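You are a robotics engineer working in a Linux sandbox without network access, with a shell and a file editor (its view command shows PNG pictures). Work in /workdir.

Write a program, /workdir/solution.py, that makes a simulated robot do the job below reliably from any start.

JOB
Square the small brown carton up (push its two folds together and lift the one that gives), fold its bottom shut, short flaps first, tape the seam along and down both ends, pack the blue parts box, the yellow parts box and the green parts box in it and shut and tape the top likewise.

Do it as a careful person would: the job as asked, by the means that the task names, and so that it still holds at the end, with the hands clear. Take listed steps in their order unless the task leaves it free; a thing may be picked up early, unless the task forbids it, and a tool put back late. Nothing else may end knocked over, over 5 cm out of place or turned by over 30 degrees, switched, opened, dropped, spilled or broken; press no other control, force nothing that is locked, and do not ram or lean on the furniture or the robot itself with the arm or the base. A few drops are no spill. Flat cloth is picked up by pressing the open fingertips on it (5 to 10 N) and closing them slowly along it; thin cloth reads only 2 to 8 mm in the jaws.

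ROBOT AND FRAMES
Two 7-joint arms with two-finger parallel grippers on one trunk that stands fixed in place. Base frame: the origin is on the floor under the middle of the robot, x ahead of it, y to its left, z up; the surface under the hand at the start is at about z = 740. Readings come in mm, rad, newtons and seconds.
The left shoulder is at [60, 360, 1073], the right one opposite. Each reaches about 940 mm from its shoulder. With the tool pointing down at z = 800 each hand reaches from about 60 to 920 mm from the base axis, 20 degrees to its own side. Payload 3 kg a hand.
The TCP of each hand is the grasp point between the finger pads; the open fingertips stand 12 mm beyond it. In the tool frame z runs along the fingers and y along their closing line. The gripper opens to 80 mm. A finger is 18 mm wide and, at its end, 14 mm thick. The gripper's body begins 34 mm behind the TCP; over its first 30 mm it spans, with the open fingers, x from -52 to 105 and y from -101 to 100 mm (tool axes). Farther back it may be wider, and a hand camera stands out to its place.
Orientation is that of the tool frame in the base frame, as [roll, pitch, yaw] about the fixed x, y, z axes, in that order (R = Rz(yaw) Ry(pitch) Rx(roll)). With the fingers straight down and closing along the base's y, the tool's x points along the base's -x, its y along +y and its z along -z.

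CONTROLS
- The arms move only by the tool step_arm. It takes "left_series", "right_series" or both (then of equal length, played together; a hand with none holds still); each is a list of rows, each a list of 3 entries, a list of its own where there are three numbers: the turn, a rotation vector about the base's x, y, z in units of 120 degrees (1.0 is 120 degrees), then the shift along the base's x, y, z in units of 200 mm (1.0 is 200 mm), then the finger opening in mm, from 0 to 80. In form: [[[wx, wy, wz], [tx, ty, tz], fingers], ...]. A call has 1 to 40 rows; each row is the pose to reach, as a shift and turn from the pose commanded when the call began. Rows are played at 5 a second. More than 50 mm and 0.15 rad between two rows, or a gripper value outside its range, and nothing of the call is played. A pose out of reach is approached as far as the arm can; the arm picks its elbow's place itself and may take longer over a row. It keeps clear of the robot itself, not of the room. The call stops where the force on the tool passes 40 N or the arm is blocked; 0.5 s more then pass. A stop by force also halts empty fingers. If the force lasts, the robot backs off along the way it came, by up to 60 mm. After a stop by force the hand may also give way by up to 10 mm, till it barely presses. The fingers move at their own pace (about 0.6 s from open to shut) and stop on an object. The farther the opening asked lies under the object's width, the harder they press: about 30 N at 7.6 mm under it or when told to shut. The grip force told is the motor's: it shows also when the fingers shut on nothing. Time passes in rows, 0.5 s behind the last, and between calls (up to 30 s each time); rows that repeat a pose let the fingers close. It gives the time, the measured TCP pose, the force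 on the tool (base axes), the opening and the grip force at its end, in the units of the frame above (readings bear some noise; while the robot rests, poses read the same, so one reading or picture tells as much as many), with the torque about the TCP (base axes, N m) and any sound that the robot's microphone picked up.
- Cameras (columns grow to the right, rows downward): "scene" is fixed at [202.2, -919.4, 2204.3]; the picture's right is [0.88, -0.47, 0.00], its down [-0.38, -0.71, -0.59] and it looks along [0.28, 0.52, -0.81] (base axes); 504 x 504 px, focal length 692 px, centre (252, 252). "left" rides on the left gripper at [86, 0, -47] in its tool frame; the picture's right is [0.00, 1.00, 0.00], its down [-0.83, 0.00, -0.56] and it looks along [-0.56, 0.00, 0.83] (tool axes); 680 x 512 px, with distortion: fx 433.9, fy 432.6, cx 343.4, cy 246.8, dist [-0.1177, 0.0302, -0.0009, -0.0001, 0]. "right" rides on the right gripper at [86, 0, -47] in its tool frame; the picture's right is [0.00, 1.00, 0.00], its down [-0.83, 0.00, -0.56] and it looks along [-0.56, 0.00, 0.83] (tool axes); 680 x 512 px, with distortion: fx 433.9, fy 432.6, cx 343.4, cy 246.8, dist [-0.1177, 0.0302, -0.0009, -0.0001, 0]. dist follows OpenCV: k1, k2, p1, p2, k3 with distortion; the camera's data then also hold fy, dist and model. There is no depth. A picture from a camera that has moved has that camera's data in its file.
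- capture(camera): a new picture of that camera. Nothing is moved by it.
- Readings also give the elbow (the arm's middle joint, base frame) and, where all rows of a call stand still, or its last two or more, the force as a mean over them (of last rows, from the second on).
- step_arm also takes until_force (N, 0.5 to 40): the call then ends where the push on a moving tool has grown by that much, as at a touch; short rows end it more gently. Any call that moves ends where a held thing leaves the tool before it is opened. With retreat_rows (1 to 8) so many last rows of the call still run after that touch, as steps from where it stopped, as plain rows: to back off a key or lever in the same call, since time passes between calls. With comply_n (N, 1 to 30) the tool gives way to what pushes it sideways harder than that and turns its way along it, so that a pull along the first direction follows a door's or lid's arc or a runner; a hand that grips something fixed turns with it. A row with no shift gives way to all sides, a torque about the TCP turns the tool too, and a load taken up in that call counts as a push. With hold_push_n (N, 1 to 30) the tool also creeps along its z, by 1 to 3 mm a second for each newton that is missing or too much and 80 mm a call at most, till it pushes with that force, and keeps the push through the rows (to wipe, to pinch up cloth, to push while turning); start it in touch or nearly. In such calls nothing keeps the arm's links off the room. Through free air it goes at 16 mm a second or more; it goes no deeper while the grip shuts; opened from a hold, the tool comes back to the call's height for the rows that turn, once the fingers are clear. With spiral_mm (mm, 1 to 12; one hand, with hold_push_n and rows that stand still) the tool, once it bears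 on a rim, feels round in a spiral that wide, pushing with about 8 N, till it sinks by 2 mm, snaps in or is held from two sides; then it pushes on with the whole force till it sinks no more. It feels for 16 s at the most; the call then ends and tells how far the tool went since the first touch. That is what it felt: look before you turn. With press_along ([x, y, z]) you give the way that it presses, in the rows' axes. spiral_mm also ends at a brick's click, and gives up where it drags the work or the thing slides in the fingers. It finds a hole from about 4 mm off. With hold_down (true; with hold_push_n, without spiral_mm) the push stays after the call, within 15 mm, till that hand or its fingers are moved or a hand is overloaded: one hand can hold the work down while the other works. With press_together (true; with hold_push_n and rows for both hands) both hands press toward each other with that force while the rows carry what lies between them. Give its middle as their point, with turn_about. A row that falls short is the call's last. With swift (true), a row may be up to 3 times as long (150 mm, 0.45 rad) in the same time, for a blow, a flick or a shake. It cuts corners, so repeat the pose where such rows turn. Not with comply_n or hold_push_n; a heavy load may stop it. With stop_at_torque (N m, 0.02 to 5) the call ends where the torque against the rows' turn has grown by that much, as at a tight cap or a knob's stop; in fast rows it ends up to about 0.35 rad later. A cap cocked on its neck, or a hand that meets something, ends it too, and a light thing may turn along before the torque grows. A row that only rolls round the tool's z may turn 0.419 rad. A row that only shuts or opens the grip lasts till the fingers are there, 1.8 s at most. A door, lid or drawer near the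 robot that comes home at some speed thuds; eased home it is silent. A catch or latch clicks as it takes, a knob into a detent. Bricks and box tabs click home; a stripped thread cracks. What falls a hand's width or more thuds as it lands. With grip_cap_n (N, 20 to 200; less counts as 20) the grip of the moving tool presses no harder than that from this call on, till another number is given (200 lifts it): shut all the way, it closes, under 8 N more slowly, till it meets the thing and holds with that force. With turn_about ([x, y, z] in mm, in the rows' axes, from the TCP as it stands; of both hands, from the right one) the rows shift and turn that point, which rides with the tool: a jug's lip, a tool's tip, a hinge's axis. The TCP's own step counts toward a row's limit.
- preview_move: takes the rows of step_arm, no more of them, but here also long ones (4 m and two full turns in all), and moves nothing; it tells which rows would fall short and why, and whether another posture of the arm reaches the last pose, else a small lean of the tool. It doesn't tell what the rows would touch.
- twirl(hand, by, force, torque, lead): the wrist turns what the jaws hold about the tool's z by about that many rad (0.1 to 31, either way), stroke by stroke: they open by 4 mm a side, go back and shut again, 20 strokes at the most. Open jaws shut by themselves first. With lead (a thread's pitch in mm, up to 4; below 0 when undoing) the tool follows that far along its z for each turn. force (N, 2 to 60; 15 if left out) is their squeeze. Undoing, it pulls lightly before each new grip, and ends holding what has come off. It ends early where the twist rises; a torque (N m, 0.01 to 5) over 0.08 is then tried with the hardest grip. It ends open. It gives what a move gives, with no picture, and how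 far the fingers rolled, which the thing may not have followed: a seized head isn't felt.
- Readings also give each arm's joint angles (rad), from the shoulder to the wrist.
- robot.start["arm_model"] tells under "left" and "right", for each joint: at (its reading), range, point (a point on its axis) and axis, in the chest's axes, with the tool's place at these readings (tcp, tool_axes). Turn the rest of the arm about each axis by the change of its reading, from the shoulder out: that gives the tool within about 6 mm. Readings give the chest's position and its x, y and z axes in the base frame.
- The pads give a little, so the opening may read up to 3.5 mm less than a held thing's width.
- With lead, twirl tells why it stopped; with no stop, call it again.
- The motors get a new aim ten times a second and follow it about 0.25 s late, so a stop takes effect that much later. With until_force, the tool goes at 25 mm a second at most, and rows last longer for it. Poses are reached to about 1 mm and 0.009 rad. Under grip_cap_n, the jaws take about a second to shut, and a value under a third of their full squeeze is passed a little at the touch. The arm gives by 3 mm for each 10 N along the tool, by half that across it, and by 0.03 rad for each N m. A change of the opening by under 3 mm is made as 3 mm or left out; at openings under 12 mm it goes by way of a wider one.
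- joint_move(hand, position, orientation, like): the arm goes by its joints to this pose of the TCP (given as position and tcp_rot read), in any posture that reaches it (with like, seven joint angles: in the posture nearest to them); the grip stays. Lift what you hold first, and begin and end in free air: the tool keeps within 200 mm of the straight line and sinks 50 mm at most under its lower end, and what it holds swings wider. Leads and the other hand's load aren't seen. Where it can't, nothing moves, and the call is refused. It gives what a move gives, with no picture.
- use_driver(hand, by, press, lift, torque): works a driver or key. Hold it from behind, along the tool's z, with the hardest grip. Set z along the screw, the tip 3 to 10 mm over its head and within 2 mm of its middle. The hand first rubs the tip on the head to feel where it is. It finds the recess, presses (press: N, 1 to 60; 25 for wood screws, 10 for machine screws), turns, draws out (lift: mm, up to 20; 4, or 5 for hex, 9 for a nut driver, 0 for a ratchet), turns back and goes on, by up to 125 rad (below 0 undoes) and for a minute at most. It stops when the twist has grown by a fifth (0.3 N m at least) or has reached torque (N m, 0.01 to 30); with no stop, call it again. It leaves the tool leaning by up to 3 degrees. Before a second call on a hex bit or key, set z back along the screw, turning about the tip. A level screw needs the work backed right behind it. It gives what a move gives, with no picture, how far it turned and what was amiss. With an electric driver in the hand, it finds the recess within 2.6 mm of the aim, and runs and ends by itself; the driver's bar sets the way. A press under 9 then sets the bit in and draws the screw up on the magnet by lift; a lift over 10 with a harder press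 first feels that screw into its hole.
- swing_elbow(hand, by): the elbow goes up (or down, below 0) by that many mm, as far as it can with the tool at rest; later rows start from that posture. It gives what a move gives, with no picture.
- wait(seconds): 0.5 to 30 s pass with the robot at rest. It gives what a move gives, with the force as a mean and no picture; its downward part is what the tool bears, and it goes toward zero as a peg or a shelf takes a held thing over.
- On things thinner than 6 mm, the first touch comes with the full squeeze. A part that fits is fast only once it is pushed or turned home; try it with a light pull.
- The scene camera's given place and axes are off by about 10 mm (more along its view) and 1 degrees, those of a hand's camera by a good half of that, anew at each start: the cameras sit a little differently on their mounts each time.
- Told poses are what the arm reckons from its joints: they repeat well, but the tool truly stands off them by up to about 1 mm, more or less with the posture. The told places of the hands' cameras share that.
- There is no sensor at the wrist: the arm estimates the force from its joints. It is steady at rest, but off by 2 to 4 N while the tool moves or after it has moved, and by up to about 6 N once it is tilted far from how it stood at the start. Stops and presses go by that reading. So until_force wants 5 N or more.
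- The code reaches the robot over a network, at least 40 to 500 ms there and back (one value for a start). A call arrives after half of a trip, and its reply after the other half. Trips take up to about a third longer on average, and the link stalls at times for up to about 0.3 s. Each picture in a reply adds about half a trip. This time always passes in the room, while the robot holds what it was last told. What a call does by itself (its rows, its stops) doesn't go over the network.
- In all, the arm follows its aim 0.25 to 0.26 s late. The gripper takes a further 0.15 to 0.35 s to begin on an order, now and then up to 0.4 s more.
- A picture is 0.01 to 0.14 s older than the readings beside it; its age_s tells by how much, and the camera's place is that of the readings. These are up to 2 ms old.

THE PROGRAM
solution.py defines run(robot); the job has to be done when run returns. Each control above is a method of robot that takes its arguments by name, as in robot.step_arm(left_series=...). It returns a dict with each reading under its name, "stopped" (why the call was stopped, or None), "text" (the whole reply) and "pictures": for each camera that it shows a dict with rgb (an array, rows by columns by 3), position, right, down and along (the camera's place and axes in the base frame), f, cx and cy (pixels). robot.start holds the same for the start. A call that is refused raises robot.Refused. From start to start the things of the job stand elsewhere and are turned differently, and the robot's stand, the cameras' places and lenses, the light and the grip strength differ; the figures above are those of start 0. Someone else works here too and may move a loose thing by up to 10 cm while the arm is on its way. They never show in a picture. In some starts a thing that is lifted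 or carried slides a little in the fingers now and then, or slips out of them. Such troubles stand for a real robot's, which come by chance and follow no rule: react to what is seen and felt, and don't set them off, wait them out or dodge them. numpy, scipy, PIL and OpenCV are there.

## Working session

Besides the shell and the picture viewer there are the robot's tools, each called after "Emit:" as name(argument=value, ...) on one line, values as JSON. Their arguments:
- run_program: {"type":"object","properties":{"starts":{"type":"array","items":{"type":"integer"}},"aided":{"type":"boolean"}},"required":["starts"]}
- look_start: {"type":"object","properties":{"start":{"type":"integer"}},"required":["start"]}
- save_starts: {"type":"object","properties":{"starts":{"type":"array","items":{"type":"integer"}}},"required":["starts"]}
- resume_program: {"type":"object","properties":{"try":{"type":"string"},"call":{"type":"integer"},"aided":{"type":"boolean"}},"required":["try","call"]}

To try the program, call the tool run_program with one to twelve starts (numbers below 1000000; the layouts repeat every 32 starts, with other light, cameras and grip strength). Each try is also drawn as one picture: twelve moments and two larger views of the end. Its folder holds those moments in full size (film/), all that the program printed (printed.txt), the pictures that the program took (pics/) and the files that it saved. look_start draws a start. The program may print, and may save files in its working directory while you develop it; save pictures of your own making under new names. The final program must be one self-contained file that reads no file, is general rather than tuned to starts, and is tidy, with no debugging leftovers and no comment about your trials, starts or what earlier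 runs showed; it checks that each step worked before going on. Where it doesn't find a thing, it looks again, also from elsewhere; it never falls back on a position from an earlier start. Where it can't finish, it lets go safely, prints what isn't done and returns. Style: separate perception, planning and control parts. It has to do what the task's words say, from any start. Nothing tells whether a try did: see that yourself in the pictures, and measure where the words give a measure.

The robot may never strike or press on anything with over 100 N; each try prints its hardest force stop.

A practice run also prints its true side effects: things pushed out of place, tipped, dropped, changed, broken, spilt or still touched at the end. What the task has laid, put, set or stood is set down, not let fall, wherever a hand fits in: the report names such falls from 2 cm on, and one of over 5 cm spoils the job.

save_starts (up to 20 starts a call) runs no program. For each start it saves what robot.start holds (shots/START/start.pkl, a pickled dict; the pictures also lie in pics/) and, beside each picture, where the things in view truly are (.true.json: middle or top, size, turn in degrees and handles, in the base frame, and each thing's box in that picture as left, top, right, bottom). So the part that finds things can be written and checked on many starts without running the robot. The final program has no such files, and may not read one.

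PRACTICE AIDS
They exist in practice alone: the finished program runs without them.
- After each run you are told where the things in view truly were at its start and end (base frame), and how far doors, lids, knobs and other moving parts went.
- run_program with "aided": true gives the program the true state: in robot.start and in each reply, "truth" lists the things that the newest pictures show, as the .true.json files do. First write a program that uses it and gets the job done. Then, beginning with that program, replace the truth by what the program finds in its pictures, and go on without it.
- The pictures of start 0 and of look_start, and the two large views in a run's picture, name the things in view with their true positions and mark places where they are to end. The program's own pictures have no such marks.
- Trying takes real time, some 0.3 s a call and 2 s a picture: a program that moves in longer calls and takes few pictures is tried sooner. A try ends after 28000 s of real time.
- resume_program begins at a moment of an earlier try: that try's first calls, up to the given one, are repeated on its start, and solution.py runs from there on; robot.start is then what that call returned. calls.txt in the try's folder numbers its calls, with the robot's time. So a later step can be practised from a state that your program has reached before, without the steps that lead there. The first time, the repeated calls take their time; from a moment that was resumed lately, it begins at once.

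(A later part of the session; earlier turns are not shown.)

```bash
cd /workdir; for f in dev/mk2.sh dev/ALL dev/harness.py dev/truth_eyes.py dev/see.py dev/test_carton.py dev/test_things.py dev/dry.py dev/fake.py dev/plantest.py dev/mont.py dev/crop.py; do echo "#### $f"; cat $f; done; nproc; ls runs | tail -5
```

```text
#### dev/mk2.sh
#!/bin/bash
# usage: mk2.sh "stage stage ..." [run call]
cd /workdir
{ cat src/1_base.py src/2_ctrl.py ${EYES:-dev/truth_eyes.py} src/4_plan.py src/5_job.py $EXTRA; echo "STAGES = '''$1'''.split()"; if [ -n "$2" ]; then echo "RESUME = ($2, $3)"; else echo "RESUME = None"; fi; cat dev/harness.py; } > solution.py
python3 -m py_compile solution.py
#### dev/ALL
survey clear_table draw_near square prop stand_up fold_short fold_long take_gun tape put_gun inspect turn_over pack('blue',1) pack('yellow',-1) pack('green',0) fold_short fold_long take_gun tape put_gun inspect
#### dev/harness.py
import builtins
_log = None
def print(*a, **k):
    global _log
    if _log is None: _log = open('log.txt', 'w')
    builtins.print(*a, file=_log, flush=True)
    if a and str(a[0]).startswith(('TROUBLE', '== end', 'Not done', 'Done', '!')): builtins.print(*a)

class Counted:
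    def __init__(s, robot, n): s.robot = robot; s.n = n
    def __getattr__(s, k):
        v = getattr(s.robot, k)
        if k in ('start', 'Refused') or not callable(v): return v
        def f(**kw):
            s.n += 1
            return v(**kw)
        return f
def note(job, tag, frame=None):
    a = job.arms; out = []
    for h in HANDS:
        R = np.eye(3) if frame is None else frame.R
        out.append(f"| {h[0]} lag{a.lag(h) @ R} F{a.force(h) @ R} g{a.gap(h):.1f}")
    if frame is not None: out.append(f"Mx{100 * (np.array(a.reading['right_moment']) @ R)[0]:.0f} j4={a.joints('right')[3]:.2f}")
    print(f'[{a.robot.n}]', tag, *out)
Job.note = note
def enc(v):
    if isinstance(v, Pose): return ('Pose', v.p, v.swing, v.spin)
    if isinstance(v, Box): return ('Box', v.p, v.yaw, v.size)
    if isinstance(v, Frame): return ('Frame', v.p, v.yaw)
    if isinstance(v, dict): return {k: enc(x) for k, x in v.items()}
    return v
def dec(v):
    if isinstance(v, tuple) and v and isinstance(v[0], str) and v[0] in ('Pose', 'Frame', 'Box'): return globals()[v[0]](*v[1:])
    if isinstance(v, dict): return {k: dec(x) for k, x in v.items()}
    return v
def run(robot):
    hist = {}; first = 0; n = 0
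    if RESUME:
        import glob
        hist = pickle.load(open(glob.glob(f'/workdir/runs/{RESUME[0]:03d}_*/state.pkl')[0], 'rb')); n = RESUME[1]
        first = max(i for i, v in hist.items() if v['n'] == n); hist = {i: v for i, v in hist.items() if i <= first}
    robot = Counted(robot, n); job = Job(robot)
    if RESUME:
        st = dec(hist[first]); job.arms.aim, job.arms.opening = st['aim'], st['opening']; job.__dict__.update(st['job']); job.eyes.__dict__.update(st['eyes'])
    for i, name in enumerate(STAGES + ['end']):
        if i < first: continue
        hist[i] = enc(dict(n=robot.n, aim=job.arms.aim, opening=dict(job.arms.opening), job={k: v for k, v in job.__dict__.items() if k not in ('arms', 'eyes')}, eyes={k: v for k, v in job.eyes.__dict__.items() if k != 'robot'}))
        pickle.dump(hist, open('state.pkl', 'wb'))
        print(f"== {name} @{robot.n} t={job.arms.reading['t']:.0f}", *[job.arms.joints(h) for h in HANDS])
        if name == 'end': break
        try: eval('job.' + name + ('' if '(' in name else '()'))
        except Trouble as e:
            print('TROUBLE', e); job.note('at'); print({h: job.arms.measured(h).p for h in HANDS}); job.look('scene', tag='trouble'); break
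        if type(robot.robot).__name__ == 'Fake': robot.robot.report(name)
#### dev/truth_eyes.py

import pickle, os, time
np.set_printoptions(precision=1, suppress=True, linewidth=170)
def things_of(views):
    T = {}
    for v in views:
        for x in (v['truth'] if isinstance(v, dict) else v.truth) or []: T[x['name'].replace('small brown carton', 'C').strip()] = x
    return T
def true_front(T):
    if 'C' in T and T['C']['tilt'] < 20: return Frame((*T['C']['centre'][:2], TABLE), T['C']['yaw'] + 90)
    if 'C inside' in T:
        yaw = T['C inside']['yaw'] + 90
        return Frame(vec(*T['C inside']['top'][:2], TABLE) + 45 * vec(cos(yaw), sin(yaw), 0), yaw)
def true_standing(T, guess):
    got = []; ax = []
    for n, x in T.items():
        if 'flap' in n and n.startswith('C '):
            long = 'front' in n or 'back' in n
            got.append((long, guess.local(x['pivot'])))
            if long: ax.append(wrap(heading(np.array(x['axis'])) - guess.yaw - 90, 180))
    if not got: return None
    yaw = np.mean(ax) if ax else 0.0
    R = turn(yaw * Z)
    c = [p - R @ (np.sign(p[0]) * HALF_WIDTH * X if long else np.sign(p[1]) * HALF_LENGTH * Y) for long, p in got]
    by = {}
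    for (long, p), cc in zip(got, c): by[long, np.sign(p[0 if long else 1])] = R.T @ cc
    both = lambda k: [by[k, s] for s in (1, -1) if (k, s) in by]
    L, S = both(True), both(False)
    m = np.mean(L, 0) if len(L) == 2 else np.mean(S, 0) if len(S) == 2 else vec((L or S)[0][0], (S or L)[0][1], 0)
    return guess.moved(R @ vec(m[0], m[1], 0), yaw)
def true_gun(T):
    if 'red tape gun' in T:
        g = T['red tape gun']; return Frame(g['handles'][0], g['yaw']).moved((57, 0, 0))
def flaps_text(T):
    ab = lambda n: ''.join(w[0] for w in n.split()[1:])
    return ' '.join(f"{ab(n)}={x['now']:.0f}" for n, x in sorted(T.items()) if 'now' in x and abs(x['now']) > 0.5 and n != 'C back wall')
def fr(f): return 'None' if f is None else f'{f.p} {f.yaw:.1f}'
class Eyes:
    def __init__(s, robot): s.robot = robot
    def picture(s, cam, tag=''):
        r = s.robot.capture(camera=cam); d = dict(pic=r['pictures'][cam], truth=r.get('truth'), cam=cam, tag=tag, reading={k: v for k, v in r.items() if k.startswith(('left', 'right'))})
        pickle.dump(d, open(f'v{s.robot.n:03d}_{tag}_{cam[0]}.pkl', 'wb')); cv2.imwrite(f'v{s.robot.n:03d}_{tag}_{cam[0]}.png', d['pic']['rgb'][..., ::-1])
        if tag == 'flip':
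            T = things_of([d]); a, b = [np.array(T.get('C ' + k + ' wall', {'centre': [0, 0, 0]})['centre']) for k in ('left', 'right')]; print('   FLIP', (a + b) / 2, np.degrees(np.arctan2((a - b)[2], -(a - b)[0])).round())
        return d
    def out(s, kind, f, guess, T): print(f'   SEE {kind} {fr(f)} {flaps_text(T)}'); return f or guess
    def flat(s, views, guess): T = things_of(views); return s.out('flat', true_front(T), guess, T)
    def lying(s, views, guess): T = things_of(views); return s.out('lying', true_front(T), guess, T)
    def standing(s, views, guess): T = things_of(views); guess.p[2] < 880 and s.boxes(views, {}); return s.out('standing', true_standing(T, guess), guess, T)
    def gun(s, views, guess): T = things_of(views); return s.out('gun', true_gun(T), guess, {})
    def boxes(s, views, guess):
        T = things_of(views); out = dict(guess)
        for c in COLOURS:
            b = T.get(c + ' parts box')
            if b and (c in guess or not guess): out[c] = Box((*b['centre'][:2], TABLE), b['yaw'], BOX)
        print('   SEE boxes', *[f"{c[0]}{T[c + ' parts box']['centre']} {T[c + ' parts box']['yaw']:.0f} t{T[c + ' parts box'].get('tilt')}" for c in COLOURS if c + ' parts box' in T]); return out
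    def clutter(s, views):
        return Room([Frame(x['centre'], 0).points(rectangle(120, 120)) + 90 * Y for n, x in things_of(views).items() if n == 'blue upper shell'] + [Frame(x['centre'], x.get('yaw', 0)).points(rectangle(x['size'][0] / 2, x['size'][1] / 2)) for n, x in things_of(views).items()
                     if 'centre' in x and 'size' in x and n[:1] != 'C' and 'parts box' not in n and max(x['size']) < 400]).distance == 0
#### dev/see.py
import sys,pickle,glob,time,os; sys.path.insert(0,'/workdir/dev')
for f in ('1_base','2_ctrl','3_see'): exec(compile(open(f'/workdir/src/{f}.py').read(),f,'exec'))
_E=globals().get('Eyes'); exec(open('/workdir/dev/truth_eyes.py').read()); Eyes=_E
np.set_printoptions(precision=1,suppress=True,linewidth=200)
def pose_of(rd,h): return Pose.from_matrix(rd[h+'_position'],Rotation.from_euler('xyz',rd[h+'_tcp_rot']).as_matrix(),0)
def mkview(d,cams):
    p=d['pic']; h=d['cam']
    if d.get('reading'):
        rd=d['reading']; way=np.concatenate([hand_blocks(pose_of(rd,k),rd[k+'_finger_gap'],k==h) for k in HANDS])
    else:
        Rc=np.column_stack([p['right'],p['down'],p['along']]); T=np.array([[0,1,0],[-.83,0,-.56],[-.56,0,.83]]).T; R=Rc@np.linalg.inv(T); ps=Pose.from_matrix(p['position']-R@vec(86,0,-47),Rotation.from_matrix(R).as_matrix(),0)
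        way=np.concatenate([hand_blocks(ps,g,True) for g in (0,60,80)])
    v=View(p,cams[h],way); v.truth=d.get('truth'); v.tag=d['tag']; v.hand=h; return v
class Set:
    def __init__(s,*runs):
        s.files={}
        for r in runs:
            for f in sorted(glob.glob(f'/workdir/runs/{r}*/v*_[lr].pkl')): s.files[(r[:3]+':' if r!=runs[0] else '')+os.path.basename(f)[1:-4]]=f
        s.cams={h:Camera() for h in HANDS}; c=f'/tmp/cal_{runs[0]}.pkl'; s.name=runs[0]
        if os.path.exists(c):
            for h,(m,k) in pickle.load(open(c,'rb')).items(): s.cams[h].mount,s.cams[h].cast=m,k
        else:
            t=time.time(); calibrate(s.views('survey'),list(s.cams.values())); print('t',round(time.time()-t,1),[c.cast.round(3).tolist() for c in s.cams.values()]); pickle.dump({h:(k.mount,k.cast) for h,k in s.cams.items()},open(c,'wb'))
    def view(s,k): v=mkview(pickle.load(open(s.files[k],'rb')),s.cams); v.name=k; return v
    def views(s,*pats): return [s.view(k) for k in s.files if any(p in k for p in pats)]
def draw(v,blocks,col=(0,255,255),im=None,k=1):
    blocks=blocks[:12] if len(blocks)==13 else blocks
    im=cv2.resize(v.rgb[...,::-1]*(0.6+0.4*v.clear[...,None]),None,fx=k,fy=k,interpolation=cv2.INTER_CUBIC).clip(0,255).astype(np.uint8) if im is None else im
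    P=spots_in(blocks,np.linspace(UNIT_EDGES[:,0],UNIT_EDGES[:,1],30).reshape(-1,3)).reshape(-1,3); P=P[v.shows(P)&~hidden(P,v.p,blocks)]
    for u in v.project(P): cv2.circle(im,tuple((16*((u+.5)*k-.5)).astype(int)),10,col,-1,cv2.LINE_AA,4)
    cv2.putText(im,getattr(v,'name',''),(4,16),0,.55,(255,255,255),2); return im
def sheet(ims,cols,sc=1,out='/tmp/m.png'):
    ims=[cv2.resize(i,None,fx=sc,fy=sc,interpolation=cv2.INTER_AREA) for i in ims]; ims=[i if i.ndim==3 else cv2.cvtColor(i,cv2.COLOR_GRAY2BGR) for i in ims]; ims+=[ims[0]*0]*(-len(ims)%cols)
    cv2.imwrite(out,np.vstack([np.hstack(ims[i:i+cols]) for i in range(0,len(ims),cols)]))
def true_flaps(T,end):
    return [T.get(f'C {w} {end} flap',{}).get('now',np.nan) for w in ('front','left','back','right')]
#### dev/test_carton.py
exec(open('/workdir/dev/see.py').read())
rng=np.random.default_rng(int(os.environ.get('SEED',0))); OFF=float(os.environ.get('OFF',4)); ims=[]; ST={}
def groups(S):
    out=[]
    for k in S.files:
        n=int(k.split(':')[-1][:3]); tag=k.split('_')[1]; pre=k[:-len(k.split(':')[-1])]
        if out and out[-1][0]==(pre,tag) and n==out[-1][1]+1: out[-1][2].append(k); out[-1][1]=n
        else: out.append([(pre,tag),n,[k]])
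    return [(g[0][1],g[2]) for g in out]
for runs in sys.argv[1].split(','):
    S=Set(*runs.split('+')); rim=RIM_BOTTOM_UP
    for tag,ks in groups(S):
        if tag in('upright','pack'): rim=RIM_UPRIGHT
        if tag not in sys.argv[2].split(',') or tag=='held' and 'pack' in str(sys.argv[0]): continue
        vs=[S.view(k) for k in ks]; T=things_of(vs)
        if tag.startswith('flat') or tag in('held','lying'):
            f=true_front(T)
            op=next((T[k]['now'] for k in('C left wall','C right wall') if k in T),np.nan); fl=np.array(true_flaps(T,'bottom'))
            if f is None or tag=='held' and (rim<900 or not op>60): continue
            g=Carton(f.p,f.yaw,2) if tag.startswith('flat') else Carton(f.p,f.yaw,90) if tag=='held' else Carton(f.p,f.yaw,85,(0,42,0,0)); loose=[0]*5 if tag.startswith('flat') else [3,0,0,2,2] if tag=='held' else [4,0,6,2,2]
        else:
            f=true_standing(T,Frame((670,-210,rim),80)); op=next((T[k]['now'] for k in('C left wall','C right wall') if k in T),np.nan); fl=np.array(true_flaps(T,'bottom' if rim>900 else 'top'))
            if f is None: print(ks,'no truth'); continue
            if rim<900: fl=fl[[0,3,2,1]]; op=180-op
            G,loose={'open':((0,30,0,30),[3,2,30,2,30]),'shorts':((0,70,0,70),[2,2,15,2,15]),'long1':((0,70,42,70),[2,2,15,10,15]),'long2':((42,70,42,70),[2,10,15,10,15]),'shut':((90,)*4,[2,1,0,1,0]),'upright':((0,)*4,[1,2,2,2,2])}[{'shorts2':'shorts','top':'shut','taped':'shut','farwall':'shut','nearwall':'shut','pack':'upright','packed':'upright'}.get(tag,tag)]
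            g=Carton(f.p,f.yaw,88,G)
        g=Carton(g.p+vec(*rng.normal(0,OFF,2),0),g.yaw+rng.normal(0,min(OFF/3,5)),g.opening,g.flaps)
        t=time.time(); c=fit_carton(vs,g,loose); t=time.time()-t
        if c is None: print(runs,ks[0],len(ks),'NONE',fit_carton.info); continue
        e=f.local(c.p)[:2]; ST.setdefault(tag,[]).append([*e,c.yaw-f.yaw,c.opening-op,np.nanmax(abs(c.flaps-fl)),*fit_carton.info[1:],t])
        if os.environ.get('ALL') or abs(e).max()>2.5 or abs(c.yaw-f.yaw)>1.5 or np.nanmax(abs(c.flaps-fl))>10: print(runs[:9],ks[0],len(ks),'d',f.local(c.p)[:2],f'{c.yaw-f.yaw:.1f} op {c.opening-op:.1f}',(c.flaps-fl).round(),*fit_carton.info,f'{t:.1f}s')
        if os.environ.get('SHOW'): ims+=[draw(v,c.blocks()) for v in vs]
if ims: sheet(ims,int(os.environ['SHOW']),min(1,2.3/int(os.environ['SHOW'])))
for k,r in ST.items(): r=np.array(r); print(k,len(r),'mean',np.nanmean(r[:,:5],0),'sd',np.nanstd(r[:,:4],0),'min',r[:,5:8].min(0).round(2).tolist(),'t',r[:,8].max().round(1))
#### dev/test_things.py
exec(open('/workdir/dev/see.py').read())
ims=[]
for r in sys.argv[1].split(','):
    S=Set(*r.split('+')); vs=[v for v in S.views('survey') if ':' not in v.name]; T=things_of(vs); t=time.time(); known=[]
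    f=true_front(T); c=fit_carton(best_views(vs,vec(700,-280,750),4),Carton((700,-200,TABLE),0,2),[0]*5); known.append(c.blocks())
    out=[r[:11],'flat',f.local(c.p)[:2],round(c.yaw-f.yaw,1),fit_carton.info]
    for k in COLOURS:
        b=fit_box(vs,k); tb=T[k+' parts box']; out+=[k[0],None if b is None else np.r_[b.p[:2]-tb['centre'][:2],wrap(b.yaw-tb['yaw'],180)],fit_box.info]
        if b: known.append(box_blocks(b.size,*b.p[:2],b.yaw))
    g=fit_gun(vs); tg=true_gun(T); out+=['gun',None if g is None else np.r_[tg.local(g.p)[:2],g.yaw-tg.yaw],fit_gun.info]
    print(*out,round(time.time()-t,1))
    m=map_clutter(vs,np.concatenate(known)); im=cv2.cvtColor((255-150*m).astype(np.uint8),cv2.COLOR_GRAY2BGR)
    for n,x in T.items():
        if 'size' in x and 'centre' in x and n[0]!='C': cv2.polylines(im,[map_cells(Frame(x['centre'],x.get('yaw',0)).points(rectangle(x['size'][0]/2,x['size'][1]/2)))[:,::-1].astype(np.int32)],True,(0,0,255))
    ims.append(im[::-1,::-1].copy())
    if len(sys.argv)>2:
        prev={}; E=[]
        for v in S.views('boxes'):
            T=things_of([v])
            for k in COLOURS:
                tb=T.get(k+' parts box')
                if not tb or not v.shows(np.array([tb['centre']],float))[0]: continue
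                b=fit_box([v],k,Box((*(tb['centre'][:2]+np.random.normal(0,3,2)),TABLE),tb['yaw']+2,BOX))
                e=None if b is None else np.r_[b.p[:2]-tb['centre'][:2],wrap(b.yaw-tb['yaw'],180)]
                if e is None or abs(e).max()>2 or b.size is not BOX: print('  ',v.name,k,e,fit_box.info,v.project(np.array(tb['centre'],float)).round(),tb['centre'])
                else: E.append([*e,*fit_box.info[1:]])
        print('  boxes',len(E),np.mean(E,0).round(2).tolist(),np.std(E,0).round(2).tolist())
        for v in S.views('_gun'):
            tg=true_gun(things_of([v])); g=fit_gun([v],tg.moved((3,3,0),2)); print('  ',v.name,None if g is None else np.r_[tg.local(g.p)[:2],g.yaw-tg.yaw],fit_gun.info)
sheet(ims,3,1.3)
#### dev/dry.py
import sys,os; sys.path.insert(0,'/workdir/dev'); os.makedirs('/tmp/dry',exist_ok=True); os.chdir('/tmp/dry')
exec(open('/workdir/solution.py').read())
from fake import Fake
from lay import things
RESUME=None; Job.note=Job.twist=lambda *a:None
for start in map(int,sys.argv[1:]):
    c=things(start)['small brown carton']; flat=Frame((*c['centre'][:2],740),c['yaw']+90)
    class Eyes:
        def __init__(s,r): pass
        picture=lambda *a:None
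        flat=lambda s,v,g:g or flat
        lying=standing=lambda s,v,g:g
        clutter=lambda s,v:Room([rectangle((600,820),(flat.p[1]+440,900))]).distance==0
        boxes=lambda s,v,g:g or ({} if hasattr(s,'b') else setattr(s,'b',1) or {k:Box((*things(start)[k+' parts box']['centre'][:2],740),things(start)[k+' parts box']['yaw'],BOX) for k in COLOURS})
        gun=lambda s,v,g:g or Frame((707,flat.p[1]-440,769),8)
    import builtins; pr=builtins.print; builtins.print=lambda *a,**k:None if str(a[0]).startswith(('==','[')) else pr(*a,**k)
    pr('start',start); r=Fake(start); run(r); builtins.print=pr; print('t',r.rows/5,'calls',r.calls)
#### dev/fake.py
# offline stand-in for the robot: min-norm IK only
import sys,pickle; sys.path.insert(0,'/workdir/dev')
import numpy as np
from scipy.spatial.transform import Rotation as Rot
from kin import ARM
def solve(a,q,p,R):
    lo=a.rg[:,0].copy(); hi=a.rg[:,1]; lo[3]=0.47
    for k in range(25):
        pp,RR,P,W=a.fk(q,True); e=np.r_[(p-pp)/300,Rot.from_matrix(R@RR.T).as_rotvec()]
        if np.linalg.norm(e)<5e-4: break
        J=np.vstack([np.cross(W,pp-P).T/300,W.T]); act=np.ones(7,bool)
        for _ in range(3):
            Ja=J*act; dq=Ja.T@np.linalg.solve(Ja@Ja.T+2e-4*np.eye(6),e)
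            bad=((q+dq>hi)|(q+dq<lo))&act
            if not bad.any(): break
            act&=~bad
        q=np.clip(q+dq*min(1,.3/(1e-9+np.abs(dq).max())),lo,hi)
    return q,np.linalg.norm(e[:3])*300,np.linalg.norm(e[3:]),np.minimum(q-lo,hi-q)
class Fake:
    class Refused(Exception): pass
    def __init__(s,start=10):
        st=pickle.load(open(f'/workdir/shots/{start}/start.pkl','rb')); s.start=st; s.q={h:np.array(st[h+'_joint angles']) for h in ARM}
        s.c={h:(np.array(st[h+'_position']),Rot.from_euler('xyz',st[h+'_tcp_rot']).as_matrix()) for h in ARM}; s.g={h:80. for h in ARM}; s.reset(); s.rows=0; s.calls=0
    def reset(s): s.worst={h:(9,0) for h in ARM}; s.jump={h:0 for h in ARM}; s.fail={h:0 for h in ARM}
    def report(s,tag):
        print(f'{tag:14s}',*[f"{h[0]}: m{s.worst[h][0]:.2f}@j{s.worst[h][1]+1} dq{s.jump[h]:.2f} {'FAIL%.0f'%s.fail[h] if s.fail[h] else ''} {np.round(s.q[h],1).tolist()}" for h in ARM if s.worst[h][0]<9]); s.reset()
    def step_arm(s,**kw):
        s.calls+=1; n=0
        for h in ARM:
            rows=kw.get(h+'_series')
            if not rows: continue
            n=len(rows); assert n<=40
            p0,R0=s.c[h]; pp,Rp=p0,R0
            for w,t,g in rows:
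                p=p0+200*np.array(t); R=Rot.from_rotvec(np.radians(120)*np.array(w)).as_matrix()@R0
                assert np.linalg.norm(p-pp)<=50 and Rot.from_matrix(R@Rp.T).magnitude()<=.15,(np.linalg.norm(p-pp),Rot.from_matrix(R@Rp.T).magnitude())
                q,e,an,m=solve(ARM[h],s.q[h],p,R); s.jump[h]=max(s.jump[h],np.abs(q-s.q[h]).max()); s.q[h]=q
                if m.min()<s.worst[h][0]: s.worst[h]=(m.min(),m.argmin())
                if e>2 or an>.02: s.fail[h]=max(s.fail[h],e+an*300)
                pp,Rp=p,R
            s.c[h]=(p,R); s.g[h]=g
        s.rows+=n+2.5
        r={'stopped':None,'t':s.rows/5}
        for h in ARM: r.update({h+'_position':s.c[h][0],h+'_tcp_rot':Rot.from_matrix(s.c[h][1]).as_euler('xyz'),h+'_contact_force':[0,0,0],h+'_moment':[0,0,0],h+'_finger_force':30,h+'_finger_gap':s.g[h],h+'_joint angles':s.q[h]})
        return r
#### dev/plantest.py
import sys,time; sys.path.insert(0,'/workdir/dev')
for f in ('1_base','2_ctrl','4_plan'): exec(open(f'/workdir/src/{f}.py').read())
from lay import things
S=0.42; W,H=400,225; im=np.full((H*8,W*4,3),255,np.uint8); COL=dict(blue=(255,0,0),yellow=(0,190,220),green=(0,150,0))
rng=np.random.default_rng(int(sys.argv[1]) if len(sys.argv)>1 else 0)
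for s in range(32):
    T=things(s); o=np.array([(s%4)*W,(s//4)*H]); px=lambda p:(o+np.array([(480-p[1])*S,(1030-p[0])*S])).astype(int)
    poly=lambda P,col,t=1:cv2.polylines(im,[np.array([px(p) for p in P])],True,col,t)
    c=T['small brown carton']; flat=Frame((*c['centre'][:2],740),c['yaw']+90)
    boxes={k:Box((*T[k+' parts box']['centre'][:2],740),T[k+' parts box']['yaw'],BOX) for k in COLOURS}
    sh=380-[380,T.get('red button',{'centre':[0,380]})['centre'][1]][1]
    outl=[Frame((640,380-sh,0),0).points(rectangle(11,11)),Frame((760,360-sh,0),5).points(rectangle(48,21)),Frame((640,480-sh,0),0).points(rectangle(200,60))]
    clutter=Room(outl).distance==0
    for P in outl[:2]: poly(P,(100,100,100))
    poly(drawn_near(flat).points(rectangle(138,(0,120))),(40,90,140)); poly(station(0).points(rectangle(86,122)),(255,180,255)); cv2.rectangle(im,o,o+(W,H),(0,0,0))
    for k,b in boxes.items(): poly(b.outline(),COL[k])
    t=time.time(); line=f'{s:2d} '
    def do(planner,allowed,thick):
        global line
        for n in range(4):
            plan=planner.plan(boxes,allowed)
            if not plan: return
            for k,kind,hand,b in plan:
                line+=f'{k[0]}:{kind[0]}{hand[0]} '
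                b=Box(b.p+np.r_[rng.normal(0,2,2),0],b.yaw+rng.normal(0,5 if kind=='drag' else 1),b.size)
                cv2.line(im,px(boxes[k].p),px(b.p),COL[k]); boxes[k]=b
                if thick: poly(b.outline(),COL[k],2)
            line+='. '
        line+='LOOP '
    try:
        do(clearing_planner(clutter,flat),dict.fromkeys(COLOURS,1),True); line+='| '
        for k in COLOURS: do(packing_planner(clutter,station(0)),{k:0},False); del boxes[k]; line+='/ '
    except Trouble as e: line+='FAIL'
    print(line,f'{time.time()-t:.1f}s',flush=True); cv2.putText(im,str(s),o+(3,14),0,.5,(0,0,0))
cv2.imwrite('/tmp/m.png',im)
#### dev/mont.py
import sys
from PIL import Image, ImageDraw
# usage: mont.py out cols scale files...
out,cols,sc=sys.argv[1],int(sys.argv[2]),float(sys.argv[3])
fs=sys.argv[4:]
ims=[Image.open(f).convert('RGB') for f in fs]
w=int(max(m.width for m in ims)*sc);h=int(max(m.height for m in ims)*sc)
W=Image.new('RGB',(w*cols,h*((len(ims)+cols-1)//cols)))
for i,(m,f) in enumerate(zip(ims,fs)):
    m=m.resize((int(m.width*sc),int(m.height*sc)),Image.LANCZOS)
    d=ImageDraw.Draw(m); t=f.split('/')[-1][:-4]; d.rectangle((0,0,6*len(t)+4,12),fill='black'); d.text((2,0),t,fill='yellow')
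    W.paste(m,((i%cols)*w,(i//cols)*h))
W.save(out)
#### dev/crop.py
import cv2,numpy as np,sys
x0,y0,x1,y1=map(int,sys.argv[1].split(',')); fs=sys.argv[2:]; k=min(3,1500/len(fs)/(x1-x0))
cv2.imwrite('/tmp/m.png',np.hstack([cv2.resize(cv2.imread(n)[y0:y1,x0:x1],None,fx=k,fy=k,interpolation=cv2.INTER_CUBIC) for n in fs]))
2
057_start38
057_start45
058_start41
058_start45
058_start57
```

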